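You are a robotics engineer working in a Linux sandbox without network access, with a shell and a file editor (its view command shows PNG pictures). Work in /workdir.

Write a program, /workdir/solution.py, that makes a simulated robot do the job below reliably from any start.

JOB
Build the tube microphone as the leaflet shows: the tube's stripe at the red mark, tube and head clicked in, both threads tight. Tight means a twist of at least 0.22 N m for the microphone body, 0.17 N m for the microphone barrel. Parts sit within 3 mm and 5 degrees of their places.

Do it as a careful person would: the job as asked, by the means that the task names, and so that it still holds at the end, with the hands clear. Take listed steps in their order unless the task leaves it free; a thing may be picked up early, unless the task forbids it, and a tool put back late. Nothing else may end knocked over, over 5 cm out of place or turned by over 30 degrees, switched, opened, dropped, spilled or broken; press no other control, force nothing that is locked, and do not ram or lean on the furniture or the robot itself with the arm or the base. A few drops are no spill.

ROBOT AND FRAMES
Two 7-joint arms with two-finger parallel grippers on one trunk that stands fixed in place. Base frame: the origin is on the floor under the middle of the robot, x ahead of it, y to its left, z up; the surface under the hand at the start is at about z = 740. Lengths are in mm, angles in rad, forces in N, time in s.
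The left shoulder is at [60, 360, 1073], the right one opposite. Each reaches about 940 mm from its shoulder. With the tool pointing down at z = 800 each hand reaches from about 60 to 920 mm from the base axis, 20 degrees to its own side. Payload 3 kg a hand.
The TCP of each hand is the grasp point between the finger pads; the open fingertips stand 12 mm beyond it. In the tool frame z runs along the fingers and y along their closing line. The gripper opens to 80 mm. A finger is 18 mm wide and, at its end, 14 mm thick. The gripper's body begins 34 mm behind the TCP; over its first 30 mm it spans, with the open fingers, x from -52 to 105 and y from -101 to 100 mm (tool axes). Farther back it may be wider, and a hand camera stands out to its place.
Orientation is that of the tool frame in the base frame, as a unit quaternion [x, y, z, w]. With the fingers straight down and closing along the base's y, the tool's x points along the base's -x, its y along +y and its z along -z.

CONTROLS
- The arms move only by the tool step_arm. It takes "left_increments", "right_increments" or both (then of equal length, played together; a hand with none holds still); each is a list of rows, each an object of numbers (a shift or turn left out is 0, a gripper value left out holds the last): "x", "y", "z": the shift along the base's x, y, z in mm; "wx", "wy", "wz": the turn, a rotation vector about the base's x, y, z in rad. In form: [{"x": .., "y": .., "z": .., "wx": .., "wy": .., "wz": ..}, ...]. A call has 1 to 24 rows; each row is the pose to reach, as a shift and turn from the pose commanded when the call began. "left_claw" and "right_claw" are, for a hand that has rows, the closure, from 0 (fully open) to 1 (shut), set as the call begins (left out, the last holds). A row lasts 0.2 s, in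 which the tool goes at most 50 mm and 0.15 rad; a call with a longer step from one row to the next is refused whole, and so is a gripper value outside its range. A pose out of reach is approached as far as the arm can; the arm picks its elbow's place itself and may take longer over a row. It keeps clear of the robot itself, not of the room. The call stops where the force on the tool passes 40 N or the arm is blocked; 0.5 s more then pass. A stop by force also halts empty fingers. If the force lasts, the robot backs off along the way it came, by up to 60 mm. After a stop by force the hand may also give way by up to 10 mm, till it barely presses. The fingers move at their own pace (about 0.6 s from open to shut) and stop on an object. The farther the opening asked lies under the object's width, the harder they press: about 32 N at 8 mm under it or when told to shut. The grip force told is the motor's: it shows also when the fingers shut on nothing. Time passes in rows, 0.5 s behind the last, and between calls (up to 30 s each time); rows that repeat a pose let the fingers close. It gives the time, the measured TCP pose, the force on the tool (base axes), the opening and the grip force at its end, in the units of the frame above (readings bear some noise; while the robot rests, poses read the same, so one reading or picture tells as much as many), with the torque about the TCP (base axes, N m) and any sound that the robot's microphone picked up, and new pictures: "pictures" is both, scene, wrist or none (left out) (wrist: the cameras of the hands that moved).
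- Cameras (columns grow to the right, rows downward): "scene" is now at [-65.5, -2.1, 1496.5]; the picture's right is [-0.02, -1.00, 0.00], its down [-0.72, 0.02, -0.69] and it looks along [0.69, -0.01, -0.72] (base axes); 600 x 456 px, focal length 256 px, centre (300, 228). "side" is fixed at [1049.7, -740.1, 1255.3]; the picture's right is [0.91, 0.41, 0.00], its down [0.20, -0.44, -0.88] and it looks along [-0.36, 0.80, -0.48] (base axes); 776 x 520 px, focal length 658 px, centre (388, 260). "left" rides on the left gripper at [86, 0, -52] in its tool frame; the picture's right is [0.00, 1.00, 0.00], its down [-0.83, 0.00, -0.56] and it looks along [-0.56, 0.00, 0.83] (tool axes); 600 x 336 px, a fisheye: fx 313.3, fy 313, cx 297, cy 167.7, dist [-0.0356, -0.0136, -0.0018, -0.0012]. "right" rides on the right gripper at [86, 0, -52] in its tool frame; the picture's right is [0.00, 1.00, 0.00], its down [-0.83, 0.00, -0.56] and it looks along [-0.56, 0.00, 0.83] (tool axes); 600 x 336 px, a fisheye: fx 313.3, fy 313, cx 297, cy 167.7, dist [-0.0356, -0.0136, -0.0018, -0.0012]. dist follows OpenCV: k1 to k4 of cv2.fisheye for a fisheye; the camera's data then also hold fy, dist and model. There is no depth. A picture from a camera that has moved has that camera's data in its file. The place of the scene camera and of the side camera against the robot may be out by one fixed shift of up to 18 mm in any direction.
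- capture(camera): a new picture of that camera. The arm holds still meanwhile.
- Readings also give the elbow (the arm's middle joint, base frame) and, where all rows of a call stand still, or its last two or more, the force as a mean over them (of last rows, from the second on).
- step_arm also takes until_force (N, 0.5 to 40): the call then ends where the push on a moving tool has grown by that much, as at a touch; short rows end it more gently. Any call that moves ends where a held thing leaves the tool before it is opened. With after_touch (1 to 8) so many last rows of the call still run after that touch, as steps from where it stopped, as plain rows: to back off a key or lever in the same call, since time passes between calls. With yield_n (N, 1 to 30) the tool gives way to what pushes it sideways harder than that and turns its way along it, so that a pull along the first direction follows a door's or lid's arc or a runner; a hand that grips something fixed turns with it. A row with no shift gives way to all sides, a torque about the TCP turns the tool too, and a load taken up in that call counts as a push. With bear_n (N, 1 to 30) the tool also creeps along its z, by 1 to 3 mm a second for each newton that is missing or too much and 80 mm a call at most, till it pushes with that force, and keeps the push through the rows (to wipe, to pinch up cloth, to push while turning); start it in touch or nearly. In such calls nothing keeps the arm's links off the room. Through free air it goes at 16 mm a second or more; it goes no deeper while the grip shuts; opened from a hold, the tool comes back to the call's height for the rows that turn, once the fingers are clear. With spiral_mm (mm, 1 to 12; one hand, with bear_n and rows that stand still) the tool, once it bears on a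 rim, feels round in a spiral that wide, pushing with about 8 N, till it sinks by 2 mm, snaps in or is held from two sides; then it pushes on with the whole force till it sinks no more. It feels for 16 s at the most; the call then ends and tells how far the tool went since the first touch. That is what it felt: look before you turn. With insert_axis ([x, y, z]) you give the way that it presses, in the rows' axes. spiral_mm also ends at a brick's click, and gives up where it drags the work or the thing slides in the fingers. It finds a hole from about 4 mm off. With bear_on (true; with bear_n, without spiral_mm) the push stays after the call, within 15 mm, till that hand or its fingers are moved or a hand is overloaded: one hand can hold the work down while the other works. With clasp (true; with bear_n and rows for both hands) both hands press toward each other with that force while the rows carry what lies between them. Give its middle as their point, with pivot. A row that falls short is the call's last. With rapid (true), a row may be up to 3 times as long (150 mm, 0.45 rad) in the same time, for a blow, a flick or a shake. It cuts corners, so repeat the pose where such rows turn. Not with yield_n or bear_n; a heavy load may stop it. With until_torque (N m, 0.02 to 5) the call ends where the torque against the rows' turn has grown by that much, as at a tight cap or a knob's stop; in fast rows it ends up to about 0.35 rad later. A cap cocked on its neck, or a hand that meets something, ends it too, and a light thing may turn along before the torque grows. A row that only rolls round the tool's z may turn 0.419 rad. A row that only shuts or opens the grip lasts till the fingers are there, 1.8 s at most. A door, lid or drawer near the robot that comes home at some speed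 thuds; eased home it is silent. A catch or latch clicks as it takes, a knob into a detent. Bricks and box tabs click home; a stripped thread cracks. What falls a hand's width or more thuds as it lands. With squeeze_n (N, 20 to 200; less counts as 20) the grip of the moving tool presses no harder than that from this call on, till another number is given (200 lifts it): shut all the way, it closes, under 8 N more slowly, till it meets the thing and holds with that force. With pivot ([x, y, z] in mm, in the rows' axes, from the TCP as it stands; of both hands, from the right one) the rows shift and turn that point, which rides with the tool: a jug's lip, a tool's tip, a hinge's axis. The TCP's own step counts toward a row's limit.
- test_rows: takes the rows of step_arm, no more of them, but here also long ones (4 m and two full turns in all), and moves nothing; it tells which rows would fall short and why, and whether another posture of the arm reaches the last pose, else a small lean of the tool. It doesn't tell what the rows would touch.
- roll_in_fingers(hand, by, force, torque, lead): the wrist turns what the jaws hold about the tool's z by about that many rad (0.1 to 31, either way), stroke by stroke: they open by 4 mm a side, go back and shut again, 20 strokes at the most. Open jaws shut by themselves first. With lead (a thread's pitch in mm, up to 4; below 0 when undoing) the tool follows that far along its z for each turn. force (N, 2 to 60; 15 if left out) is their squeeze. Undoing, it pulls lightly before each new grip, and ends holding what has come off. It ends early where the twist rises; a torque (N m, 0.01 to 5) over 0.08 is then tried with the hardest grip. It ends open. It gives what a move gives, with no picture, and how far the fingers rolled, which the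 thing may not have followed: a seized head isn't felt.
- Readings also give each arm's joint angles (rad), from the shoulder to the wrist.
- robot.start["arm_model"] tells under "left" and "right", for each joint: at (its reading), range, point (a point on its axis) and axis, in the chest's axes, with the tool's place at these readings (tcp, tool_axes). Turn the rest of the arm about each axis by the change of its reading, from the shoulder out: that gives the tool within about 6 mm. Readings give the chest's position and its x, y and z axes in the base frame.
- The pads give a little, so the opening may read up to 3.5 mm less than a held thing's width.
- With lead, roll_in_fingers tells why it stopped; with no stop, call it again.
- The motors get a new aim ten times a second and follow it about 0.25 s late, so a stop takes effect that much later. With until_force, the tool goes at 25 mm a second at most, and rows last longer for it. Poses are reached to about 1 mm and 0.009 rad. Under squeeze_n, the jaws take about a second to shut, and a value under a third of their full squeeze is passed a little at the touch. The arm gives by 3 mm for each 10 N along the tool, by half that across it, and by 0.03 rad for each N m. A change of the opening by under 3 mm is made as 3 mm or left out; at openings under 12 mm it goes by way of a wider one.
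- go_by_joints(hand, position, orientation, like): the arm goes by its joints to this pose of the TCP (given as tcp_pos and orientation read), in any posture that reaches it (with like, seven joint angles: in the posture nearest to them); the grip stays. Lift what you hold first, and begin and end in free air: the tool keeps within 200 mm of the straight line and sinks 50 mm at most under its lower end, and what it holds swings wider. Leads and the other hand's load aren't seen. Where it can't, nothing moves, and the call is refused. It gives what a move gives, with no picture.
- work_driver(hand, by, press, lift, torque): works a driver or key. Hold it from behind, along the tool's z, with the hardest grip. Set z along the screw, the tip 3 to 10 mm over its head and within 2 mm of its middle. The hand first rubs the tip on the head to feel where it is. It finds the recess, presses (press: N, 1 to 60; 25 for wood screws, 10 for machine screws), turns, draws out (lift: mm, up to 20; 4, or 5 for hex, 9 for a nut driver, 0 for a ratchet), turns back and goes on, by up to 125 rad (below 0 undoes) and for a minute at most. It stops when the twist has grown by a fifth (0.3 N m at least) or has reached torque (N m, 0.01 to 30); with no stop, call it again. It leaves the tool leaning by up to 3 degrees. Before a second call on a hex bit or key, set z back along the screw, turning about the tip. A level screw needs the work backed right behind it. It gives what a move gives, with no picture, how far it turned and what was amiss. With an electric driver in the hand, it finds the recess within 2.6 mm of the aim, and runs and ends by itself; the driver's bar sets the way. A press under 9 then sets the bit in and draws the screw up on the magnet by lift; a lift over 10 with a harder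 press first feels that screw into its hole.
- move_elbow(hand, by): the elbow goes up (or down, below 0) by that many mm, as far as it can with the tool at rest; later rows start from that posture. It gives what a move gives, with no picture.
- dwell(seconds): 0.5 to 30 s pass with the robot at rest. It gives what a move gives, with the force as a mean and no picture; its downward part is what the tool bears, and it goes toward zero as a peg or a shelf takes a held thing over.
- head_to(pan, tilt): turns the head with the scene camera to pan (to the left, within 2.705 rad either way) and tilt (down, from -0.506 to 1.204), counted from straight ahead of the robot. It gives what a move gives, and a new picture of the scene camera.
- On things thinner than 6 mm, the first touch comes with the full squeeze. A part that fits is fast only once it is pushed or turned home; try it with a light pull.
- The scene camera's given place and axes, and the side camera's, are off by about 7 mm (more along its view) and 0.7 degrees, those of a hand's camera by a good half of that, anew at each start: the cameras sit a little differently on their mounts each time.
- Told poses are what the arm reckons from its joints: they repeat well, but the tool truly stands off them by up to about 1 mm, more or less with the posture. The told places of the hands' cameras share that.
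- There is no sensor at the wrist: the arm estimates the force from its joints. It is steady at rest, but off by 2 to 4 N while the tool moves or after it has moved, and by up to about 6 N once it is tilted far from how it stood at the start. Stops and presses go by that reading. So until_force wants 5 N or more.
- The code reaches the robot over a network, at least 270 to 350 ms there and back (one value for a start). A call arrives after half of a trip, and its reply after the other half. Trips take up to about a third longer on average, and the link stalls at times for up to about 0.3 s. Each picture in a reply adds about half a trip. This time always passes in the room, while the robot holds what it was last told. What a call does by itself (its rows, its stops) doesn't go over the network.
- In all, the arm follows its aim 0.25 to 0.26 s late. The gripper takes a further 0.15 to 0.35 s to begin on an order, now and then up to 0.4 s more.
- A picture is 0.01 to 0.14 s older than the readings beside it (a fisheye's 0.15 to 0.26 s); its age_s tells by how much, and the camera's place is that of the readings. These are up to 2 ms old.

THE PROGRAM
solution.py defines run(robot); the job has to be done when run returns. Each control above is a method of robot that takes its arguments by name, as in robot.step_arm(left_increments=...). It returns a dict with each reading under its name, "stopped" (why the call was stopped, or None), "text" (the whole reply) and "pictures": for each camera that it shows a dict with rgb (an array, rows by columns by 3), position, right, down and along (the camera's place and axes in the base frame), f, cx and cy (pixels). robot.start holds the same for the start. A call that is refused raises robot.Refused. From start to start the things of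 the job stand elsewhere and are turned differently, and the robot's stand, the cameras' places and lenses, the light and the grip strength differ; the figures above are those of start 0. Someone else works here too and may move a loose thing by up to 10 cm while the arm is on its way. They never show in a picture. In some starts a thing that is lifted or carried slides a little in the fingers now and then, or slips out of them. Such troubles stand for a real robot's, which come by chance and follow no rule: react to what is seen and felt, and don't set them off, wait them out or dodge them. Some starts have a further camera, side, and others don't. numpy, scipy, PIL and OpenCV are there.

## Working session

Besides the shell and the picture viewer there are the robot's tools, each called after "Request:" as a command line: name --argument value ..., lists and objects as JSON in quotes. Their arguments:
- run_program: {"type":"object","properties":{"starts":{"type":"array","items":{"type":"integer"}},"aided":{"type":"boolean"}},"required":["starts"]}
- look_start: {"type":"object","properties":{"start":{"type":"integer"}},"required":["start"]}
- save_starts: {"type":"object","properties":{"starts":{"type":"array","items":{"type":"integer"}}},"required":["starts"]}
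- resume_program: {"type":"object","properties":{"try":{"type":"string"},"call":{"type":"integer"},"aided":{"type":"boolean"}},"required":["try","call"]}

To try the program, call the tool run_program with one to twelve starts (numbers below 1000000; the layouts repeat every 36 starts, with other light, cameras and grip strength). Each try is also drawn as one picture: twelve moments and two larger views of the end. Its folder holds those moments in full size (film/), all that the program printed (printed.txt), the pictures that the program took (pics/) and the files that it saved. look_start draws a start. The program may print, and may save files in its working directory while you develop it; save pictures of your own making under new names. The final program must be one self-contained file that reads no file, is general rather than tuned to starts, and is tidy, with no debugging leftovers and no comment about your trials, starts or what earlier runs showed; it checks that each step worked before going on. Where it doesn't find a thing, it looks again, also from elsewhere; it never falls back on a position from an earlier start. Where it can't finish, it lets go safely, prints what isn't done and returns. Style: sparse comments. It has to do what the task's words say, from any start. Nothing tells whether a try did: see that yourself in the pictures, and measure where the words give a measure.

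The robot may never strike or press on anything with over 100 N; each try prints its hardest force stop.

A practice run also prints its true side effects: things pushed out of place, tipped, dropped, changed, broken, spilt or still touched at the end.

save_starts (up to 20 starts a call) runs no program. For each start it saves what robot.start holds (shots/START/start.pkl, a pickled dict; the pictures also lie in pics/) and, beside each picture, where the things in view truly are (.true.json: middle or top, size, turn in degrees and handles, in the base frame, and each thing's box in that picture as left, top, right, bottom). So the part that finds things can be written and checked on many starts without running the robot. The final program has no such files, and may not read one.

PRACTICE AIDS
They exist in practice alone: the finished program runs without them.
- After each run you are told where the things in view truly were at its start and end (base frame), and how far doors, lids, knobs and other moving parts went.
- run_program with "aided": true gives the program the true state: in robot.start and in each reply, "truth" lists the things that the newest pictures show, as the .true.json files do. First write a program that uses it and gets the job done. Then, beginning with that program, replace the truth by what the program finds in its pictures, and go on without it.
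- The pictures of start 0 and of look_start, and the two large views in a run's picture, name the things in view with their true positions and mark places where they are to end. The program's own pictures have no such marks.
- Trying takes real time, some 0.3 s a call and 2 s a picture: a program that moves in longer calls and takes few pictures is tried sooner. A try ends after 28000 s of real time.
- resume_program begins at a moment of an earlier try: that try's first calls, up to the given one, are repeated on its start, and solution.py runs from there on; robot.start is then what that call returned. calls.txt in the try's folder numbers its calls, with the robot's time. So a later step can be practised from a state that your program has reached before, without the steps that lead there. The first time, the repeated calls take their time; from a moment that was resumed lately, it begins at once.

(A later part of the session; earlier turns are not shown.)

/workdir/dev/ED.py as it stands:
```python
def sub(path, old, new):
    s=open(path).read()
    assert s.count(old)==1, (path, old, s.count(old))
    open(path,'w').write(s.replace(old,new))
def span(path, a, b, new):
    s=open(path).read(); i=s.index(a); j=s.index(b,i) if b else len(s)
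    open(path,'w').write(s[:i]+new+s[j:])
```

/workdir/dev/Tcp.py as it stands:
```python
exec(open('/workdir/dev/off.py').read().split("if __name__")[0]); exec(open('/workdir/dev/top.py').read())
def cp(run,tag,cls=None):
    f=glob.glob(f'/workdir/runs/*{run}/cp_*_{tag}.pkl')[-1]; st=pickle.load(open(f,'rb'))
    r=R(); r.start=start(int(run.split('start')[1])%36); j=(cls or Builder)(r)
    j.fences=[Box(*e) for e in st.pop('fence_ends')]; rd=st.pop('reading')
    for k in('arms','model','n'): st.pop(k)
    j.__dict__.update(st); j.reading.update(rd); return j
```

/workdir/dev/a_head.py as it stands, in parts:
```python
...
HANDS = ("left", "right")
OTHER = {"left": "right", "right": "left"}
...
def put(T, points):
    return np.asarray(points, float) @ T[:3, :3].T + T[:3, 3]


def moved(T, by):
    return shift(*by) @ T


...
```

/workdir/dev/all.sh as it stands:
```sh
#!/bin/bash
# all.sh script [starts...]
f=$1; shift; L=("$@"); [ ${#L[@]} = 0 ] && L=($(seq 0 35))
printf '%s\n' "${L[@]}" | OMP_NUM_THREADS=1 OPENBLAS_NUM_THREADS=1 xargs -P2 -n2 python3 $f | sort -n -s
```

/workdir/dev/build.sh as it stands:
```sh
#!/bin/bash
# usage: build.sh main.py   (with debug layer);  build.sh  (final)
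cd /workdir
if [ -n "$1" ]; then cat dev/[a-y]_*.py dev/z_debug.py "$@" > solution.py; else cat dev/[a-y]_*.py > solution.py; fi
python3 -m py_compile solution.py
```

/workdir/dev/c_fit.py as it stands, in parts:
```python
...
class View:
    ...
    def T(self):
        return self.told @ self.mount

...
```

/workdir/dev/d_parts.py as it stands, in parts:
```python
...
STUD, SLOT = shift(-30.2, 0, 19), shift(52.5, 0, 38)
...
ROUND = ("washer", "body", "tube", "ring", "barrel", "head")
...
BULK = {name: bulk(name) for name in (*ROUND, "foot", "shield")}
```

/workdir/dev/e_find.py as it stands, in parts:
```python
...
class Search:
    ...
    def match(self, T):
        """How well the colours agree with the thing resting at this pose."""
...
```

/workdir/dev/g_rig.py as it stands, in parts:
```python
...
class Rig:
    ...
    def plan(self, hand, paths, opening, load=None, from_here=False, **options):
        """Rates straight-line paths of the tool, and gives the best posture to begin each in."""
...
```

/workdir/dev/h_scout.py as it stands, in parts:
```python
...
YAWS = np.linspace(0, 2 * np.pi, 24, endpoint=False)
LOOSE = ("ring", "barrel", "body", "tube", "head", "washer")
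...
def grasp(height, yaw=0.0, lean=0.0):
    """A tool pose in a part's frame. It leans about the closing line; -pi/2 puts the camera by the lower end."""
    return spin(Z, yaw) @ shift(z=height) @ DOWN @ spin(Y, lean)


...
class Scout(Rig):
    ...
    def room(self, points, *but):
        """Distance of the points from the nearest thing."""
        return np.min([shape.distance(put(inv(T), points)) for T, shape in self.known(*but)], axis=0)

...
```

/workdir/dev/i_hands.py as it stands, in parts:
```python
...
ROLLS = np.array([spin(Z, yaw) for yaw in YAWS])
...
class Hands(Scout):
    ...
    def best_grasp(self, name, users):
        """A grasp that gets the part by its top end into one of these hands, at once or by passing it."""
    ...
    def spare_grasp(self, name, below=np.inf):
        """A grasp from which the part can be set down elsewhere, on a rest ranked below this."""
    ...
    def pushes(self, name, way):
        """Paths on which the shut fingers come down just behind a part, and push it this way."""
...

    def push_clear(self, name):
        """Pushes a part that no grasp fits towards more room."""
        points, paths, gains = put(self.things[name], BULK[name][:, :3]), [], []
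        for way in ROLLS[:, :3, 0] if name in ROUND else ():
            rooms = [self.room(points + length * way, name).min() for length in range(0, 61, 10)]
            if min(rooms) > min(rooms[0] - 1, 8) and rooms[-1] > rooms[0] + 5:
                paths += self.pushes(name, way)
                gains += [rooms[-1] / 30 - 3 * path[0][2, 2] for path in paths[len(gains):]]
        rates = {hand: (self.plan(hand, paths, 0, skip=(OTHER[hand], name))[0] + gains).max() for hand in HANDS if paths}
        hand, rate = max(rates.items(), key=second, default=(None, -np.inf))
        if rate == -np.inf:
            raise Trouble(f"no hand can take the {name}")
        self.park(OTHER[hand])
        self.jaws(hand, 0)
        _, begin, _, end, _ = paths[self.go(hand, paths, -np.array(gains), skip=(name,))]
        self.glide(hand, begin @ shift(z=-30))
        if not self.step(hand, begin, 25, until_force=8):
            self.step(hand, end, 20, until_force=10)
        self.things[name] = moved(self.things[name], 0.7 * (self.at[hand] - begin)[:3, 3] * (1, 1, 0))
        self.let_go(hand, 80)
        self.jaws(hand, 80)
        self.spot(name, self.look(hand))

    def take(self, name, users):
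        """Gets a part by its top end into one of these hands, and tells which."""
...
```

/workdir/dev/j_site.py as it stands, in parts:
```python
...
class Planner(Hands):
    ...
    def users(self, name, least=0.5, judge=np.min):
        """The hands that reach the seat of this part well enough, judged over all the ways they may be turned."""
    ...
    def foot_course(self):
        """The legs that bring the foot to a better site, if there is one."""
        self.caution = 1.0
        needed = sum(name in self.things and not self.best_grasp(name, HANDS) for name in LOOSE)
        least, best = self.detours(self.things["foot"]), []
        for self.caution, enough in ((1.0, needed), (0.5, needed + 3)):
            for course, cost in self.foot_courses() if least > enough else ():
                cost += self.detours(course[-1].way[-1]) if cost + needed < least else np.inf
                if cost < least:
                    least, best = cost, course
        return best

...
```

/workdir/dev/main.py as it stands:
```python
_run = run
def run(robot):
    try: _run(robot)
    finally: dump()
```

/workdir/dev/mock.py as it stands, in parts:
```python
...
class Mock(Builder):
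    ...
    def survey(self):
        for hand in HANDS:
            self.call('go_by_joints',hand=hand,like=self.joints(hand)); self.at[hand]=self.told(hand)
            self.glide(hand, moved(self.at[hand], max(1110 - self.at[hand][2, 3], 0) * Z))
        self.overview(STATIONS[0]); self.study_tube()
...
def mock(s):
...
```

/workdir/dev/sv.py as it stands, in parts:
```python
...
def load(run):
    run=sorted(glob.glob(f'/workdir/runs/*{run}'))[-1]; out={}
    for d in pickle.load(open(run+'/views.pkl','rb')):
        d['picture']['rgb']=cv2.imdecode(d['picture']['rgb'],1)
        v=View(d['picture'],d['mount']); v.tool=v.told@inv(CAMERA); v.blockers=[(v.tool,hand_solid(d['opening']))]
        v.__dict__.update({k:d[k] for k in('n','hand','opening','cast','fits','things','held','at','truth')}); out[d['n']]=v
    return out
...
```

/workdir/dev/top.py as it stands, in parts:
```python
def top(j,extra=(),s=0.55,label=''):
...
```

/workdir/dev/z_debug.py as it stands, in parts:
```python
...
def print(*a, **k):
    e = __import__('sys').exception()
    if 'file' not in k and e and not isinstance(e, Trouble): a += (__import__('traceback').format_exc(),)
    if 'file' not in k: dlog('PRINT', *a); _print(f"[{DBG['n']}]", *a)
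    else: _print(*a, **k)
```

```bash
cd /workdir/dev; cat top.py off.py | head -80; cat > Tf4.py <<'E'
import sys; sys.argv=sys.argv[:1]
exec(open('/workdir/dev/mock.py').read().split("if __name__=='__main__':\n  for s in map")[0])
j=mock(4); j.__dict__.update(pickle.load(open('/tmp/fail4washer.pkl','rb')))
print(j.held, j.things['foot'], j.caution)
for h in HANDS:
    paths = [[j.things["foot"] @ STUD @ grasp(height, yaw) for height in (245,120,15)] for yaw in YAWS[::2]]
    print(h, j.plan(h, paths, 80, skip=(OTHER[h], "foot", 'washer', *LOOSE))[0].round(2))
    print(h, j.plan(h, paths, 80, skip=(OTHER[h], 'washer'))[0].round(2))
print(j.users('washer'))
E
python3 Tf4.py
```

```text
def top(j,extra=(),s=0.55,label=''):
    W,H=int(1300*s),int(800*s); im=np.full((H,W,3),255,np.uint8)
    xs=1050-np.arange(H)/s; ys=650-np.arange(W)/s
    px=lambda p:(int((650-p[1])*s),int((1050-p[0])*s))
    for h in HANDS: cv2.circle(im,px(j.arms[h].shoulder),int(745*s),(200,200,255),1)
    cols=dict(foot=(60,60,60),washer=(0,0,0),body=(0,160,200),tube=(200,0,200),ring=(0,0,255),barrel=(160,160,120),head=(255,100,0),shield=(0,120,0),rack=(80,150,220),leaflet=(210,210,210))
    for n,T in sorted(j.things.items(),key=lambda k:k[0] not in('leaflet','rack','foot')):
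        for so in SHAPES[n].solids:
            so=so.solid if isinstance(so,Plain) and np.allclose(so.T,np.eye(4)) else so
            if isinstance(so,Plain): so=Placed(so.T,so.solid)
            p=put(T,so.outline(put(inv(T),T[:3,3]+(1,1,3000)),4)[0])
            if len(p)>2: cv2.fillConvexPoly(im,cv2.convexHull(np.array([px(q) for q in p])),cols[n] if not(n=='foot' and getattr(so,'colour','')=='steel') else (255,255,255))
    for T in extra: cv2.polylines(im,[np.array([px(q) for q in put(T,rectangle((-85,85),(-55,55),0))])],True,(0,180,0),1); cv2.circle(im,px(put(T@STUD,(0,0,0))),3,(0,180,0),-1)
    cv2.putText(im,label,(5,25),0,0.8,(0,0,0),2)
    return im
exec(open('/workdir/dev/dv.py').read())
import time
class R:
    Refused=Exception
def world(s):
    r=R(); r.start=start(s); j=Hands(r); t=truth(s)
    for n in('foot','washer','ring','leaflet','body'):
        if NAMES[n] in t: j.things[n]=tpose(t[NAMES[n]])
    j.things['shield']=tpose(t[NAMES['shield']])@shift(z=2); j.things['rack']=j.things['shield']@shift(-62,0,-2)@spin(Z,np.pi)
    for n,mid,dy in(('tube',22,-61),('barrel',52,180),('head',-11,180)):
        k=t[NAMES[n]]; h=pickle.load(open('/workdir/dev/headings.pkl','rb')).get((s,n),d2r(k['yaw']+dy))
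        j.things[n]=lie(*k['centre'],h,d2r(k['tilt']))@shift(z=-mid)
    return j
if __name__=='__main__':
  for s in range(int(sys.argv[1]),36,2):
    j=world(s); out=[]; t0=time.time()
    for n in('foot','washer','body','tube','ring','barrel','head','shield'):
        c=j.choose(n,side_grasps(n) if n in SIDE_GRIP else end_grasps(n))
        if not c and n in ROUND:
            c=j.choose(n,any_grasps(n,j.things[n])); k='fetch'
            if not c: c=j.choose(n,any_grasps(n,j.things[n]),8); k='TIGHT'
            out.append(f"{n} {k} w{c.grasp.width} {c.grasp.cost:.2f}" if c else n+' NONE')
        elif not c: out.append(n+' NONE')
        elif n=='shield' and c.grasp.cost>0: out.append(f"{n} {c.grasp.cost:.2f}")
        if n!='foot': del j.things[n]
    if out: print(s,round(time.time()-t0),' | '.join(out),flush=True)
{'left': ('washer', array([[-0.71,  0.71, -0.  ,  0.  ],
       [ 0.71,  0.71,  0.  ,  0.  ],
       [ 0.  , -0.  , -1.  , 13.  ],
       [ 0.  ,  0.  ,  0.  ,  1.  ]]))} [[ -0.73   0.69   0.   588.11]
 [ -0.69  -0.73   0.    99.13]
 [ -0.     0.     1.   740.  ]
 [  0.     0.     0.     1.  ]] 1
left [1.98 1.98 1.96 1.95 1.93 1.92 1.9  1.87 1.64 1.86 1.97 1.98]
left [-inf -inf 1.35 1.33 -inf -inf -inf -inf 1.03 1.25 -inf -inf]
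right [1.96 1.8  1.54 1.87 1.88 1.9  1.92 1.93 1.95 1.96 1.96 1.96]
right [-inf -inf 1.13 1.26 -inf -inf -inf -inf 1.34 1.35 -inf -inf]
['left', 'right']
```

View /tmp/top04washer.png

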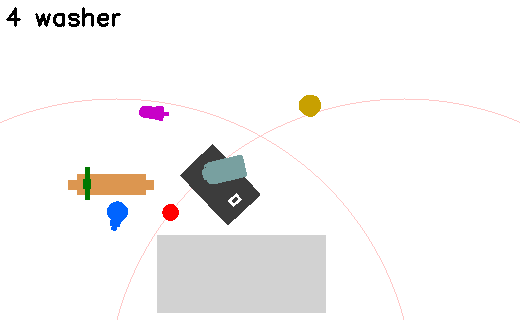

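```bash
cd /workdir/dev; grep -n "PRINT\|push_clear\|choose\|spot\|best" ../runs/040_start248/log.txt | cut -c1-170 | head -60; echo; grep -n "PRINT\|push_clear\|foot_course\|CHECK" ../runs/040_start240/log.txt | cut -c1-200 | head -50; ls /tmp/stuck* | wc -l
```

```text
25:[24]    best leaflet q 0.39 [435.22 -62.3  740.  ] hd 76 tilt 0
26:[24]    best rack q 0.53 [589.48 270.24 740.  ] hd -90 tilt 0
27:[24]    best foot q 0.60 [821.53 117.15 740.  ] hd -19 tilt 0
28:[24]    best ring q 0.50 [737.45 233.81 740.  ] hd -0 tilt 0
29:[24]    best barrel q 0.56 [ 752.81 -345.2   765.54] hd -112 tilt 90
30:[24]    best body q 0.51 [ 826.94 -133.96  740.  ] hd -5 tilt 0
31:[24]    best tube q 0.42 [412.33 219.38 758.13] hd -10 tilt 96
32:[24]    best head q 0.46 [646.33 258.68 765.52] hd -52 tilt 90
33:[24]    best washer q 0.64 [622.2   52.24 740.  ] hd -0 tilt 0
38:[28]    spot tube True [413.65 221.27 757.77] hd -8 tilt 96
40:[28]    choose ring left w39 cost 0.00
41:[28]    choose barrel right w52 cost 0.00
42:[28]    choose body None
43:[28]    choose tube None
44:[28]    choose head None
45:[28]    choose washer left w43 cost 0.00
46:[28]    choose shield None
47:[28]    choose shield None
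48:[28]    choose shield None
49:[28]    choose shield left w10 cost 0.00
50:[28]    choose washer right w43 cost 0.00
51:[28]    choose body None
52:[28]    choose body right w40 cost 0.13
53:[28]    choose tube None
54:[28]    choose ring None
55:[28]    choose ring None
56:[28]    choose barrel None
57:[28]    choose head None
58:[28]    choose shield left w10 cost 0.00
59:[28]    choose washer left w43 cost 0.00
60:[28]    choose body None
61:[28]    choose body right w40 cost 0.13
62:[28]    choose tube None
63:[28]    choose ring left w39 cost 0.00
64:[28]    choose barrel right w52 cost 0.00
65:[28]    choose head None
66:[28]    choose shield left w10 cost 0.00
67:[28]    choose washer left w43 cost 0.00
68:[28]    choose body None
69:[28]    choose body right w40 cost 0.13
70:[28]    choose tube None
71:[28]    choose ring left w39 cost 0.00
72:[28]    choose barrel right w52 cost 0.00
73:[28]    choose head None
74:[28]    choose head left w50 cost 0.27
75:[28]    choose shield None
76:[28]    choose shield None
77:[28]    choose shield None
78:[28]    choose shield None
79:[28]    choose shield None
80:[28]    choose shield None
117:[57]    choose ring left w39 cost 0.00
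118:[57]    choose barrel right w52 cost 0.00
119:[57]    choose body None
120:[57]    choose tube None
121:[57]    choose head None
122:[57]    choose washer left w43 cost 0.00
123:[57]    choose shield left w10 cost 0.00
124:[57]    choose washer left w43 cost 0.00
125:[57]    choose body None

38:[27] CHECKPOINT foot
291:[27]    foot_course [ 792.71 -190.36  740.  ] hd 20 tilt 0 -> [(1, 9, '[ 716.25 -142.91  740.  ] hd 97 tilt 0'), (3, 3, '[709.8 -89.3 740. ] hd 97 tilt 0')]
302:[34] PRINT Trouble with the foot: the foot isn't where it was.
555:[62]    foot_course [ 721.28 -168.81  740.  ] hd 20 tilt 0 -> []
557:[62] CHECKPOINT washer
607:[88] CHECKPOINT body
662:[129] CHECKPOINT tube
783:[201] CHECKPOINT ring
792:[201] PRINT Trouble with the ring: no hand can take the ring.
850:[240] PRINT Trouble with the ring: no hand can take the ring.
888:[269] PRINT Trouble with the ring: no hand can take the ring.
948:[320] PRINT Trouble with the ring: no hand can take the ring.
989:[352] PRINT Trouble with the ring: no hand can take the ring.
1027:[381] PRINT Trouble with the ring: no hand can take the ring.
1063:[408] PRINT Trouble with the ring: no hand can take the ring.
1105:[441] PRINT Trouble with the ring: no hand can take the ring.
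1107:[441] PRINT Stopped: the ring couldn't be put in place.
1110:[443] PRINT Not fitted: ring, barrel, head, shield.
1111:[443] PRINT calls 443 real 1377
27
```

```bash
cd /workdir/dev; cat > Tq.py <<'E'
exec(open('/workdir/dev/Tcp.py').read())
j=cp('040_start240','ring'); ims=[top(j,(),0.5,'240')]
for c in (1,.5,0):
    j.caution=c; print('240',c,j.best_grasp('ring',HANDS) , j.spare_grasp('ring'))
j=cp('040_start248','body'); T=j.things['body']; j.things['body']=moved(T,np.r_[np.array([905,-117])-T[:2,3],0]); ims.append(top(j,(),0.5,'248'))
for c in (1,.5,0):
    j.caution=c; r=j.spare_grasp('body'); print('248',c, r and (r.hand,r.grasp.cost,r.grasp.width))
cv2.imwrite('/tmp/a.png',np.hstack(ims))
E
python3 Tq.py | cut -c1-200
```

```text
240 1 False None
240 0.5 False None
240 0 Choice(hand='right', grasp=Grasp(pose=array([[ 0.87,  0.26,  0.42,  0.  ],
       [ 0.23, -0.97,  0.11,  0.  ],
       [ 0.43,  0.  , -0.9 , 16.  ],
       [ 0.  ,  0.  ,  0.  ,  1.  ]]), width=39, cost=0.675), opening=55, posture=array([ 0.4 ,  0.96, -0.04,  1.39, -0.05,  0.35, -2.97])) Choice(hand='right', grasp=Grasp(pose=array([[ 0.85,  0.26, 
       [ 0.23, -0.97,  0.12,  0.  ],
       [ 0.48,  0.  , -0.88, 16.  ],
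       [ 0.  ,  0.  ,  0.  ,  1.  ]]), width=39, cost=np.float64(0.8724174381096269)), opening=55, posture=array([ 0.74,  1.02, -0.43,  1.4 ,  0.69,  0.34, -3.42]))
248 1 None
248 0.5 ('right', np.float64(1.4596981577320363), 40)
248 0 ('right', np.float64(1.4596981577320363), 40)
```

View /tmp/a.png

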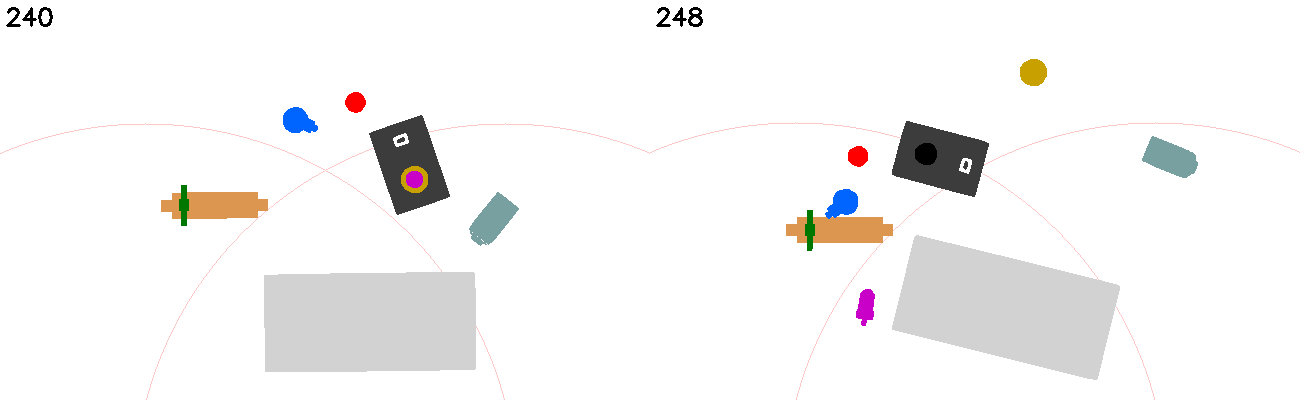

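```bash
cd /workdir/dev; cp -r [a-y]_*.py z_debug.py old3/; python3 - <<'E'
from ED import *
span('i_hands.py','    def push_clear(self, name):','        rates = {hand:','''    def push_clear(self, name):
        """Pushes a part that no grasp fits to where one does, or else towards more room."""
        T, paths, gains = self.things[name], [], []
        for way in ROLLS[:, :3, 0] if name in ROUND else ():
            rooms = [self.room(put(T, BULK[name][:, :3]) + length * way, name).min() for length in range(0, 61, 10)]
            if min(rooms) > min(rooms[0] - 1, 8):
                self.things[name] = moved(T, 45 * way)
                handy = bool(self.spare_grasp(name))
                self.things[name] = T
                if handy or min(rooms[-1], 60) > rooms[0] + 5:
                    paths += self.pushes(name, way)
                    gains += [3 * handy + min(rooms[-1], 90) / 30 - 3 * path[0][2, 2] for path in paths[len(gains):]]
''')
sub('j_site.py','''        for self.caution, enough in ((1.0, needed), (0.5, needed + 3)):
''','''        for caution, enough in ((1.0, needed), (0.5, needed + 3)):
            self.caution = caution
''')
E
cat ED.py; sed -n '/def push_clear/,/def take/p' i_hands.py
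cat > Tstuck.py <<'E'
import sys; ARGS=sys.argv[1:]; sys.argv=sys.argv[:1]
exec(open('/workdir/dev/mock.py').read().split("if __name__=='__main__':\n  for s in map")[0])
for f in ARGS:
    s,name=re.match(r'.*stuck(\d+)_([a-z]+)',f).groups(); j=mock(int(s)); j.survey(); j.things=pickle.load(open(f,'rb')); j.caution=1; t=time.time(); p=j.things[name][:2,3].round()
    try: j.take(name,j.users(name)); r='OK'
    except Trouble as e: r=str(e)
    print(s,name,p,r,j.notes,round(time.time()-t),flush=True)
E
time ./all.sh Tstuck.py /tmp/stuck*.pkl
```

```text
def sub(path, old, new):
    s=open(path).read()
    assert s.count(old)==1, (path, old, s.count(old))
    open(path,'w').write(s.replace(old,new))
def span(path, a, b, new):
    s=open(path).read(); i=s.index(a); j=s.index(b,i) if b else len(s)
    open(path,'w').write(s[:i]+new+s[j:])
    def push_clear(self, name):
        """Pushes a part that no grasp fits to where one does, or else towards more room."""
        T, paths, gains = self.things[name], [], []
        for way in ROLLS[:, :3, 0] if name in ROUND else ():
            rooms = [self.room(put(T, BULK[name][:, :3]) + length * way, name).min() for length in range(0, 61, 10)]
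            if min(rooms) > min(rooms[0] - 1, 8):
                self.things[name] = moved(T, 45 * way)
                handy = bool(self.spare_grasp(name))
                self.things[name] = T
                if handy or min(rooms[-1], 60) > rooms[0] + 5:
                    paths += self.pushes(name, way)
                    gains += [3 * handy + min(rooms[-1], 90) / 30 - 3 * path[0][2, 2] for path in paths[len(gains):]]
        rates = {hand: (self.plan(hand, paths, 0, skip=(OTHER[hand], name))[0] + gains).max() for hand in HANDS if paths}
        hand, rate = max(rates.items(), key=second, default=(None, -np.inf))
        if rate == -np.inf:
            raise Trouble(f"no hand can take the {name}")
        self.park(OTHER[hand])
        self.jaws(hand, 0)
        _, begin, _, end, _ = paths[self.go(hand, paths, -np.array(gains), skip=(name,))]
        self.glide(hand, begin @ shift(z=-30))
        if not self.step(hand, begin, 25, until_force=8):
            self.step(hand, end, 20, until_force=10)
        self.things[name] = moved(self.things[name], 0.7 * (self.at[hand] - begin)[:3, 3] * (1, 1, 0))
        self.let_go(hand, 80)
        self.jaws(hand, 80)
        self.spot(name, self.look(hand))

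    def take(self, name, users):
0 ring [402.  66.] no hand can take the ring [] 12
2 ring [871. -23.] no hand can take the ring [] 5
2 ring [886. -16.] no hand can take the ring [] 4
10 washer [913. -51.] no hand can take the washer [] 3
14 barrel [893. -95.] no hand can take the barrel [] 13
14 barrel [906. -74.] no hand can take the barrel [] 10
14 barrel [ 896. -139.] no hand can take the barrel [] 13
16 washer [905.  94.] no hand can take the washer [] 4
16 washer [884.   2.] no hand can take the washer [] 4
18 tube [ 900. -239.] OK ['nudge tube [ 0. 42.]', 'fetch tube'] 20
22 tube [ 800. -295.] OK ['nudge tube [21. 36.]'] 28
22 tube [ 777. -309.] OK ['nudge tube [36. 21.]', 'fetch tube'] 26
24 head [862. -10.] no hand can take the head [] 12
24 head [872.  -3.] no hand can take the head [] 11
24 ring [872.   4.] no hand can take the ring [] 5
24 ring [902.  11.] no hand can take the ring [] 3
24 ring [871.   6.] no hand can take the ring [] 5
24 ring [ 923. -114.] no hand can take the ring [] 3
24 ring [872.  26.] no hand can take the ring [] 5
28 barrel [ 917. -122.] no hand can take the barrel [] 15
28 barrel [ 920. -177.] no hand can take the barrel [] 14
28 barrel [ 915. -166.] no hand can take the barrel [] 14
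28 barrel [ 924. -194.] no hand can take the barrel [] 14
28 washer [891. -30.] no hand can take the washer [] 3
28 washer [906.  70.] no hand can take the washer [] 3
28 washer [904. -22.] no hand can take the washer [] 3
32 tube [472. 106.] no hand can take the tube [] 28
real	2m48.361s
user	5m5.014s
sys	0m4.511s
```

```bash
cd /workdir; dev/build.sh dev/main.py && echo ok
```

```text
ok
```

Request:
run_program --starts '[254,257,258,259,260,262,263,265,266,269,270,275]' --aided true

```text
start 254: the program ran to its end; ended at 971 s after 435 calls; force stops 0; side effects: none; picture: runs/041_start254/film.png
truly, at the start (base frame, mm): microphone foot middle [572.0, -107.0, 762.0], turned 92.0 degrees; shock washer middle [689.0, -113.0, 747.0], turned 138.0 degrees; tube damper ring middle [818.0, 37.0, 746.0], turned -52.0 degrees; pop shield middle [590.0, 332.0, 852.0], turned 90.0 degrees; microphone body middle [561.0, -361.0, 764.0], turned 109.0 degrees; microphone tube middle [678.0, 134.0, 756.0], turned 149.0 degrees; microphone barrel middle [679.0, -295.0, 766.0], turned 91.0 degrees; capsule head middle [692.0, 242.0, 765.0], turned -179.0 degrees; leaflet middle [368.0, -41.0, 873.0], turned 92.0 degrees; drum head middle [440.0, -655.0, 809.0], turned -90.0 degrees
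truly, at the end (base frame, mm): microphone foot middle [569.0, -109.0, 762.0], turned 89.0 degrees; shock washer middle [569.0, -139.0, 766.0], turned 134.0 degrees; tube damper ring middle [569.0, -139.0, 844.0], turned -69.0 degrees; pop shield middle [570.0, -57.0, 871.0], turned 90.0 degrees; microphone body middle [569.0, -139.0, 797.0], turned -25.0 degrees; microphone tube middle [569.0, -139.0, 843.0], turned -23.0 degrees; microphone barrel middle [569.0, -139.0, 851.0], turned -99.0 degrees; capsule head middle [570.0, -139.0, 928.0], turned 10.0 degrees; drum head middle [440.0, -655.0, 809.0], turned -90.0 degrees
[165] Trouble with the tube: the fingers didn't get hold of the tube.
[180] Trouble with the tube: the fingers didn't get hold of the tube.
[282] Trouble with the ring: the ring doesn't sit in its place.
[435] The microphone is built.
[435] calls 435 real 1314

start 257: the program ran to its end; ended at 833 s after 362 calls; force stops 0; side effects: none; picture: runs/041_start257/film.png
truly, at the start (base frame, mm): microphone foot middle [503.0, -127.0, 762.0], turned 58.0 degrees; shock washer middle [703.0, -38.0, 747.0], turned 117.0 degrees; tube damper ring middle [739.0, -149.0, 746.0], turned -127.0 degrees; pop shield middle [710.0, -382.0, 852.0], turned -90.0 degrees; microphone body middle [360.0, 101.0, 764.0], turned -11.0 degrees; microphone tube middle [553.0, -286.0, 756.0], turned 136.0 degrees; microphone barrel middle [653.0, 95.0, 766.0], turned -76.0 degrees; capsule head middle [695.0, -442.0, 765.0], turned 75.0 degrees
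truly, at the end (base frame, mm): microphone foot middle [501.0, -127.0, 762.0], turned 57.0 degrees; shock washer middle [484.0, -153.0, 766.0], turned 159.0 degrees; tube damper ring middle [485.0, -152.0, 844.0], turned -131.0 degrees; pop shield middle [530.0, -84.0, 871.0], turned -123.0 degrees; microphone body middle [485.0, -153.0, 797.0], turned 135.0 degrees; microphone tube middle [485.0, -153.0, 843.0], turned 136.0 degrees; microphone barrel middle [485.0, -153.0, 851.0], turned -111.0 degrees; capsule head middle [486.0, -152.0, 928.0], turned 46.0 degrees
[362] The microphone is built.
[362] calls 362 real 1188

start 258: the program ran to its end; ended at 801 s after 339 calls; force stops 1, the hardest at 41 N; side effects: none; picture: runs/041_start258/film.png
truly, at the start (base frame, mm): microphone foot middle [646.0, 101.0, 762.0], turned 89.0 degrees; shock washer middle [494.0, 227.0, 747.0], turned -143.0 degrees; tube damper ring middle [589.0, -139.0, 746.0], turned 165.0 degrees; pop shield middle [710.0, -382.0, 852.0], turned -90.0 degrees; microphone body middle [440.0, -57.0, 764.0], turned -83.0 degrees; microphone tube middle [705.0, -91.0, 756.0], turned -123.0 degrees; microphone barrel middle [445.0, 113.0, 766.0], turned 99.0 degrees; capsule head middle [506.0, -150.0, 765.0], turned -169.0 degrees
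truly, at the end (base frame, mm): microphone foot middle [645.0, 100.0, 762.0], turned 88.0 degrees; shock washer middle [643.0, 70.0, 766.0], turned -155.0 degrees; tube damper ring middle [644.0, 70.0, 844.0], turned -175.0 degrees; pop shield middle [647.0, 152.0, 871.0], turned -92.0 degrees; microphone body middle [644.0, 70.0, 797.0], turned 125.0 degrees; microphone tube middle [644.0, 70.0, 843.0], turned 125.0 degrees; microphone barrel middle [644.0, 70.0, 851.0], turned 65.0 degrees; capsule head middle [644.0, 70.0, 928.0], turned 52.0 degrees
[339] The microphone is built.
[339] calls 339 real 1178

start 259: the program ran to its end; ended at 1845 s after 748 calls; force stops 0; side effects: none; picture: runs/041_start259/film.png
truly, at the start (base frame, mm): microphone foot middle [654.0, -41.0, 762.0], turned -5.0 degrees; shock washer middle [695.0, 171.0, 747.0], turned -116.0 degrees; tube damper ring middle [578.0, 211.0, 746.0], turned 127.0 degrees; pop shield middle [590.0, 432.0, 852.0], turned 90.0 degrees; microphone body middle [598.0, -182.0, 764.0], turned -84.0 degrees; microphone tube middle [803.0, 258.0, 756.0], turned -50.0 degrees; microphone barrel middle [675.0, -285.0, 766.0], turned 127.0 degrees; capsule head middle [636.0, 360.0, 769.0], turned -1.0 degrees; leaflet middle [382.0, 10.0, 873.0], turned 94.0 degrees; drum head middle [440.0, -555.0, 809.0], turned -90.0 degrees
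truly, at the end (base frame, mm): microphone foot middle [651.0, -40.0, 762.0], turned -6.0 degrees; shock washer middle [621.0, -37.0, 766.0], turned -133.0 degrees; tube damper ring middle [621.0, -37.0, 844.0], turned 81.0 degrees; pop shield middle [472.0, 457.0, 755.0], turned -3.0 degrees; microphone body middle [621.0, -37.0, 797.0], turned 21.0 degrees; microphone tube middle [621.0, -37.0, 843.0], turned 21.0 degrees; microphone barrel middle [621.0, -37.0, 851.0], turned -98.0 degrees; capsule head middle [622.0, -36.0, 928.0], turned 29.0 degrees; drum head middle [440.0, -555.0, 809.0], turned -90.0 degrees
[190] Trouble with the ring: the ring doesn't sit in its place.
[356] Trouble with the head: the fingers didn't get hold of the head.
[363] Trouble with the head: the head has slipped out of the fingers.
[461] Trouble with the shield: the shield has slipped out of the fingers.
[494] Trouble with the shield: the shield isn't where it was.
[533] Trouble with the shield: the shield isn't where it was.
[593] Trouble with the shield: the shield isn't where it was.
[631] Trouble with the shield: the shield isn't where it was.
[670] Trouble with the shield: the shield isn't where it was.
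[711] Trouble with the shield: the shield isn't where it was.
[746] Trouble with the shield: no hand can take the shield.
[746] Stopped: the shield couldn't be put in place.
[748] Not fitted: shield.
[748] calls 748 real 1979

start 260: the program ran to its end; ended at 815 s after 347 calls; force stops 1, the hardest at 42 N; side effects: none; picture: runs/041_start260/film.png
truly, at the start (base frame, mm): microphone foot middle [508.0, -121.0, 762.0], turned 147.0 degrees; shock washer middle [505.0, -303.0, 747.0], turned -9.0 degrees; tube damper ring middle [750.0, -115.0, 746.0], turned 121.0 degrees; pop shield middle [710.0, -582.0, 852.0], turned -90.0 degrees; microphone body middle [590.0, 93.0, 764.0], turned -17.0 degrees; microphone tube middle [588.0, -287.0, 756.0], turned -5.0 degrees; microphone barrel middle [739.0, 8.0, 766.0], turned -12.0 degrees; capsule head middle [611.0, -478.0, 765.0], turned 167.0 degrees; leaflet middle [936.0, -252.0, 873.0], turned -87.0 degrees
truly, at the end (base frame, mm): microphone foot middle [508.0, -122.0, 762.0], turned 146.0 degrees; shock washer middle [532.0, -139.0, 766.0], turned 17.0 degrees; tube damper ring middle [532.0, -139.0, 844.0], turned 107.0 degrees; pop shield middle [464.0, -93.0, 871.0], turned -33.0 degrees; microphone body middle [533.0, -139.0, 797.0], turned 154.0 degrees; microphone tube middle [533.0, -139.0, 843.0], turned 152.0 degrees; microphone barrel middle [533.0, -139.0, 851.0], turned 47.0 degrees; capsule head middle [533.0, -139.0, 928.0], turned -73.0 degrees; leaflet middle [541.0, 690.0, 873.0], turned 90.0 degrees
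[347] The microphone is built.
[347] calls 347 real 1196

start 262: the program ran to its end; ended at 837 s after 363 calls; force stops 1, the hardest at 42 N; side effects: none; picture: runs/041_start262/film.png
truly, at the start (base frame, mm): microphone foot middle [678.0, 0.0, 762.0], turned 128.0 degrees; shock washer middle [843.0, -33.0, 747.0], turned 114.0 degrees; tube damper ring middle [790.0, 343.0, 746.0], turned 50.0 degrees; pop shield middle [640.0, 382.0, 852.0], turned 90.0 degrees; microphone body middle [775.0, -223.0, 764.0], turned -114.0 degrees; microphone tube middle [655.0, 174.0, 756.0], turned -103.0 degrees; microphone barrel middle [552.0, -282.0, 766.0], turned 172.0 degrees; capsule head middle [517.0, 353.0, 765.0], turned 129.0 degrees; leaflet middle [415.0, 30.0, 873.0], turned 88.0 degrees
truly, at the end (base frame, mm): microphone foot middle [674.0, -6.0, 762.0], turned 124.0 degrees; shock washer middle [690.0, -31.0, 766.0], turned 104.0 degrees; tube damper ring middle [691.0, -32.0, 844.0], turned -39.0 degrees; pop shield middle [645.0, 37.0, 871.0], turned 124.0 degrees; microphone body middle [690.0, -31.0, 797.0], turned 95.0 degrees; microphone tube middle [690.0, -31.0, 843.0], turned 95.0 degrees; microphone barrel middle [690.0, -31.0, 851.0], turned -84.0 degrees; capsule head middle [691.0, -31.0, 928.0], turned 32.0 degrees; drum head middle [490.0, -605.0, 809.0], turned -90.0 degrees
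[363] The microphone is built.
[363] calls 363 real 1208

start 263: the program ran to its end; ended at 776 s after 342 calls; force stops 0; side effects: none; picture: runs/041_start263/film.png
truly, at the start (base frame, mm): microphone foot middle [561.0, 23.0, 762.0], turned 16.0 degrees; shock washer middle [563.0, 390.0, 747.0], turned 122.0 degrees; tube damper ring middle [429.0, -233.0, 746.0], turned 4.0 degrees; pop shield middle [710.0, -382.0, 852.0], turned -90.0 degrees; microphone body middle [743.0, -107.0, 764.0], turned 48.0 degrees; microphone tube middle [570.0, -175.0, 756.0], turned -103.0 degrees; microphone barrel middle [783.0, 238.0, 766.0], turned 54.0 degrees; capsule head middle [634.0, -312.0, 765.0], turned 100.0 degrees
truly, at the end (base frame, mm): microphone foot middle [560.0, 22.0, 762.0], turned 17.0 degrees; shock washer middle [531.0, 13.0, 766.0], turned 49.0 degrees; tube damper ring middle [531.0, 13.0, 844.0], turned 15.0 degrees; pop shield middle [609.0, 37.0, 871.0], turned 16.0 degrees; microphone body middle [531.0, 13.0, 797.0], turned -34.0 degrees; microphone tube middle [531.0, 13.0, 843.0], turned -35.0 degrees; microphone barrel middle [531.0, 13.0, 851.0], turned 84.0 degrees; capsule head middle [531.0, 13.0, 928.0], turned -19.0 degrees
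[342] The microphone is built.
[342] calls 342 real 1131

start 265: the program ran to its end; ended at 822 s after 332 calls; force stops 1, the hardest at 40 N; side effects: none; picture: runs/041_start265/film.png
truly, at the start (base frame, mm): microphone foot middle [634.0, 33.0, 762.0], turned 131.0 degrees; shock washer middle [456.0, -90.0, 747.0], turned 82.0 degrees; tube damper ring middle [402.0, -14.0, 746.0], turned -153.0 degrees; pop shield middle [660.0, -432.0, 852.0], turned -90.0 degrees; microphone body middle [402.0, 194.0, 764.0], turned -52.0 degrees; microphone tube middle [505.0, -340.0, 756.0], turned 142.0 degrees; microphone barrel middle [529.0, -189.0, 766.0], turned -75.0 degrees; capsule head middle [419.0, -304.0, 765.0], turned -2.0 degrees; drum head middle [810.0, 555.0, 809.0], turned 90.0 degrees; leaflet middle [868.0, -180.0, 873.0], turned -83.0 degrees
truly, at the end (base frame, mm): microphone foot middle [634.0, 32.0, 762.0], turned 130.0 degrees; shock washer middle [654.0, 9.0, 766.0], turned 112.0 degrees; tube damper ring middle [653.0, 9.0, 844.0], turned -122.0 degrees; pop shield middle [600.0, 72.0, 871.0], turned -50.0 degrees; microphone body middle [653.0, 9.0, 797.0], turned 121.0 degrees; microphone tube middle [653.0, 9.0, 843.0], turned 122.0 degrees; microphone barrel middle [653.0, 9.0, 851.0], turned 101.0 degrees; capsule head middle [654.0, 10.0, 928.0], turned 32.0 degrees
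[332] The microphone is built.
[332] calls 332 real 1188

start 266: the program ran to its end; ended at 965 s after 400 calls; force stops 0; side effects: none; picture: runs/041_start266/film.png
truly, at the start (base frame, mm): microphone foot middle [756.0, 131.0, 762.0], turned -129.0 degrees; shock washer middle [653.0, -86.0, 747.0], turned -29.0 degrees; tube damper ring middle [793.0, 362.0, 746.0], turned 92.0 degrees; pop shield middle [590.0, 482.0, 852.0], turned 90.0 degrees; microphone body middle [542.0, -38.0, 764.0], turned 56.0 degrees; microphone tube middle [568.0, 238.0, 756.0], turned -129.0 degrees; microphone barrel middle [835.0, -167.0, 766.0], turned 103.0 degrees; capsule head middle [529.0, 316.0, 770.0], turned -176.0 degrees; leaflet middle [355.0, 136.0, 873.0], turned 89.0 degrees; drum head middle [440.0, -505.0, 809.0], turned -90.0 degrees
truly, at the end (base frame, mm): microphone foot middle [753.0, 131.0, 762.0], turned -128.0 degrees; shock washer middle [772.0, 154.0, 766.0], turned -9.0 degrees; tube damper ring middle [772.0, 154.0, 844.0], turned 46.0 degrees; pop shield middle [721.0, 90.0, 871.0], turned 52.0 degrees; microphone body middle [772.0, 155.0, 797.0], turned -165.0 degrees; microphone tube middle [772.0, 155.0, 843.0], turned -163.0 degrees; microphone barrel middle [772.0, 155.0, 851.0], turned 152.0 degrees; capsule head middle [773.0, 154.0, 928.0], turned 95.0 degrees; drum head middle [440.0, -505.0, 809.0], turned -90.0 degrees; drum shell middle [495.0, -790.0, 790.0], turned -90.0 degrees
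[215] Trouble with the barrel: the barrel isn't where it was.
[400] The microphone is built.
[400] calls 400 real 1310

start 269: the program ran to its end; ended at 760 s after 330 calls; force stops 0; side effects: none; picture: runs/041_start269/film.png
truly, at the start (base frame, mm): microphone foot middle [643.0, -24.0, 762.0], turned -119.0 degrees; shock washer middle [823.0, -27.0, 747.0], turned 22.0 degrees; tube damper ring middle [771.0, 217.0, 746.0], turned -34.0 degrees; pop shield middle [590.0, 332.0, 852.0], turned 90.0 degrees; microphone body middle [645.0, -197.0, 764.0], turned -9.0 degrees; microphone tube middle [651.0, 179.0, 756.0], turned 157.0 degrees; microphone barrel middle [758.0, -233.0, 766.0], turned -14.0 degrees; capsule head middle [442.0, 258.0, 765.0], turned 19.0 degrees; leaflet middle [402.0, -44.0, 873.0], turned 96.0 degrees
truly, at the end (base frame, mm): microphone foot middle [625.0, -50.0, 762.0], turned -118.0 degrees; shock washer middle [874.0, -15.0, 747.0], turned 21.0 degrees; tube damper ring middle [771.0, 217.0, 746.0], turned -34.0 degrees; pop shield middle [590.0, 332.0, 852.0], turned 90.0 degrees; microphone body middle [645.0, -197.0, 764.0], turned -9.0 degrees; microphone tube middle [651.0, 179.0, 756.0], turned 157.0 degrees; microphone barrel middle [758.0, -233.0, 766.0], turned -14.0 degrees; capsule head middle [442.0, 258.0, 765.0], turned 19.0 degrees; drum head middle [440.0, -655.0, 809.0], turned -90.0 degrees
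[41] Trouble with the washer: the washer isn't where it was.
[90] Trouble with the washer: no hand can take the washer.
[125] Trouble with the washer: no hand can take the washer.
[205] Trouble with the washer: no hand can take the washer.
[235] Trouble with the washer: no hand can take the washer.
[265] Trouble with the washer: no hand can take the washer.
[294] Trouble with the washer: no hand can take the washer.
[327] Trouble with the washer: no hand can take the washer.
[327] Stopped: the washer couldn't be put in place.
[330] Not fitted: washer, body, tube, ring, barrel, head, shield.
[330] calls 330 real 897

start 270: the program ran to its end; ended at 888 s after 395 calls; force stops 0; side effects: none; picture: runs/041_start270/film.png
truly, at the start (base frame, mm): microphone foot middle [723.0, 25.0, 762.0], turned -8.0 degrees; shock washer middle [591.0, 183.0, 747.0], turned 82.0 degrees; tube damper ring middle [580.0, -360.0, 746.0], turned -116.0 degrees; pop shield middle [760.0, -332.0, 852.0], turned -90.0 degrees; microphone body middle [570.0, 34.0, 764.0], turned 173.0 degrees; microphone tube middle [834.0, -185.0, 756.0], turned 170.0 degrees; microphone barrel middle [620.0, 319.0, 766.0], turned -126.0 degrees; capsule head middle [689.0, -255.0, 765.0], turned 128.0 degrees; leaflet middle [985.0, 24.0, 873.0], turned -89.0 degrees
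truly, at the end (base frame, mm): microphone foot middle [704.0, -18.0, 762.0], turned -45.0 degrees; shock washer middle [682.0, 4.0, 766.0], turned 68.0 degrees; tube damper ring middle [682.0, 3.0, 844.0], turned -5.0 degrees; pop shield middle [741.0, -54.0, 871.0], turned 135.0 degrees; microphone body middle [682.0, 3.0, 797.0], turned 62.0 degrees; microphone tube middle [682.0, 3.0, 843.0], turned 65.0 degrees; microphone barrel middle [682.0, 3.0, 851.0], turned 63.0 degrees; capsule head middle [682.0, 3.0, 928.0], turned -70.0 degrees
[203] Trouble with the ring: the ring doesn't sit in its place.
[395] The microphone is built.
[395] calls 395 real 1238

start 275: the program ran to its end; ended at 835 s after 355 calls; force stops 0; side effects: none; picture: runs/041_start275/film.png
truly, at the start (base frame, mm): microphone foot middle [746.0, -52.0, 762.0], turned -152.0 degrees; shock washer middle [703.0, 86.0, 747.0], turned 40.0 degrees; tube damper ring middle [573.0, 44.0, 746.0], turned 5.0 degrees; pop shield middle [590.0, 432.0, 852.0], turned 90.0 degrees; microphone body middle [697.0, -186.0, 764.0], turned -8.0 degrees; microphone tube middle [670.0, 311.0, 756.0], turned 171.0 degrees; microphone barrel middle [609.0, -243.0, 766.0], turned 69.0 degrees; capsule head middle [793.0, 339.0, 765.0], turned 40.0 degrees; drum head middle [440.0, -555.0, 809.0], turned -90.0 degrees
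truly, at the end (base frame, mm): microphone foot middle [746.0, -52.0, 762.0], turned -152.0 degrees; shock washer middle [773.0, -37.0, 766.0], turned 22.0 degrees; tube damper ring middle [773.0, -38.0, 844.0], turned -91.0 degrees; pop shield middle [700.0, -76.0, 871.0], turned 28.0 degrees; microphone body middle [772.0, -38.0, 797.0], turned -19.0 degrees; microphone tube middle [772.0, -38.0, 843.0], turned -19.0 degrees; microphone barrel middle [772.0, -38.0, 851.0], turned 55.0 degrees; capsule head middle [773.0, -38.0, 928.0], turned -52.0 degrees; drum head middle [440.0, -555.0, 809.0], turned -90.0 degrees
[355] The microphone is built.
[355] calls 355 real 1185
```

```bash
cd /workdir/dev; cat lg.sh; W=210 ./lg.sh 041_start259 440 600 | grep -v "go_by_joints\|choose" | head -120
```

```text
#!/bin/bash
# lg.sh run [from] [to] : short log
d=$(ls -d /workdir/runs/*$1 | tail -1)
awk -F'[][]' -v a=${2:-0} -v b=${3:-99999} '$2>=a && $2<=b' $d/log.txt | grep -v "go_by_joints.*[0-9] *$" | grep -v "step_arm.*{} ->.*[0-9] *$" | grep -v "capture" | grep -v " choose " | sed -E 's/ M \[[^]]*\]//; s/\[0\. 0\. 0\. 0\. 0\. 0\.\] //; s/the force on the tool changed by as much as was asked/felt/; s/ +/ /g' | cut -c1-${W:-330}
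[440] t1040 step_arm right [ 0. 0. -17. 0. 0. 0.] {'until_force': 7} -> [620.8 -37.3 945.8] F [ 1.8 0.7 -0.9] w 48.2 27.3 stopped in row 6 (right hand): felt; 
[440] height right head 5.4
[440] height right head 5.4
[441] t1044 step_arm right [ 0. 0. -15.2 0. 0. 0. ] {'until_force': 24} -> [622.2 -36.5 940. ] F [ 1.2 -0.3 15.1] w 48.2 27.0 heard: snap
[442] t1047 step_arm right {'right_claw': 0.19} -> [622.2 -36.5 940. ] F [ 0.8 -0.5 2.4] w 64.2 0.1 
[444] fit group <lambda> 0.74 at [650.52 -41.56 739.91] moved [-0.04 -0.03 -0.09] [0. 0. 0.02]
[444] sight_work [650.52 -41.56 739.91] hd -5 tilt 0 TRUE foot [651.0, -40.0, 762.0] yaw -6.0 tilt 0 z [740.0, 785.0]
[444] fit head <genexpr> 0.60 at [622.13 -36.92 940.06] moved [ 1.67 1.01 -0.07] [-0.19 0.21 -0. ]
[444] fit head <genexpr> 0.53 at [621.67 -37.3 941.47] moved [ 1.22 0.63 -2.66] [-0.17 0.2 -0. ]
[444] fit head <genexpr> 0.33 at [619.86 -38.66 945.65] moved [-0.6 -0.73 -2.47] [ 0.13 -0.1 -0. ]
[444] stands_at head -0.1 TRUE head [622.0, -36.0, 928.0] yaw 29.0 tilt 2 z [891.0, 964.0]
[444] DONE head True TRUE head [622.0, -36.0, 928.0] yaw 29.0 tilt 2 z [891.0, 964.0]
[444] CHECKPOINT shield
[447] t1057 step_arm left {'left_claw': 0.68} -> [ 400.4 520.1 1129.8] F [-1.5 0.6 0.6] w 26.2 0.1 
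[451] fit shield sight 0.78 at [589.18 431.61 742.01] moved [-0.44 0.27 -0. ] [-0.05 -0. -0.45]
[454] fit shield sight 0.80 at [589.22 431.59 742.01] moved [ 0.04 -0.02 -0. ] [ 0.03 -0.03 -0.02]
[458] t1074 step_arm left [ -0.01 -0.01 -25. 0. 0. 0. ] {'until_force': 12} -> [590.4 432.4 954.3] F [-0.6 -0.3 0.6] w 26.2 0.1 
[459] t1076 step_arm left {'left_claw': 1.0} -> [590.4 432.4 954.4] F [-0.6 -0.6 0.6] w 10.0 27.1 
[461] PRINT Trouble with the shield: the shield has slipped out of the fingers.
[485] best shield q 0.49 [341.57 303.06 749.49] hd 71 tilt 91
[488] t1144 step_arm left {'left_claw': 0.64} -> [ 400.4 519.7 1130. ] F [-1.8 0.5 -0.8] w 29.0 0.2 
[491] best shield q 0.08 [199.1 371.1 750.52] hd -9 tilt 91
[491] best shield q 0.17 [581.63 451.43 749.91] hd 180 tilt 91
[491] spot shield True [341.06 303.8 748.68] hd 70 tilt 91
[494] best shield q 0.08 [168.48 405.98 749.04] hd -19 tilt 91
[494] best shield q 0.13 [520.73 485.31 748.78] hd -157 tilt 91
[494] spot shield False [341.06 303.8 748.68] hd 70 tilt 91
[494] PRINT Trouble with the shield: the shield isn't where it was.
[524] best shield q 0.49 [343.04 302.46 749.79] hd 71 tilt 91
[530] best shield q 0.09 [214.88 382.63 749.6 ] hd -15 tilt 91
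[530] best shield q 0.23 [586.36 453.17 749.15] hd -179 tilt 91
[530] spot shield True [352.79 299.75 749.42] hd 74 tilt 91
[533] best shield q 0.09 [422.32 510.46 749.89] hd -103 tilt 91
[533] best shield q 0.25 [115.87 271.34 748.67] hd 57 tilt 91
[533] spot shield False [352.79 299.75 749.42] hd 74 tilt 91
[533] PRINT Trouble with the shield: the shield isn't where it was.
[585] best shield q 0.50 [340.91 303.33 749.78] hd 70 tilt 91
[590] best shield q 0.09 [492.49 474.56 748.87] hd -134 tilt 91
[590] best shield q 0.14 [344.64 593.44 749.62] hd -77 tilt 91
[590] spot shield True [335.34 305.95 749.16] hd 68 tilt 91
[593] best shield q 0.08 [376.32 507.83 750.11] hd -92 tilt 91
[593] best shield q 0.13 [190.61 431. 749.7 ] hd -7 tilt 91
[593] spot shield False [335.34 305.95 749.16] hd 68 tilt 91
[593] PRINT Trouble with the shield: the shield isn't where it was.
```

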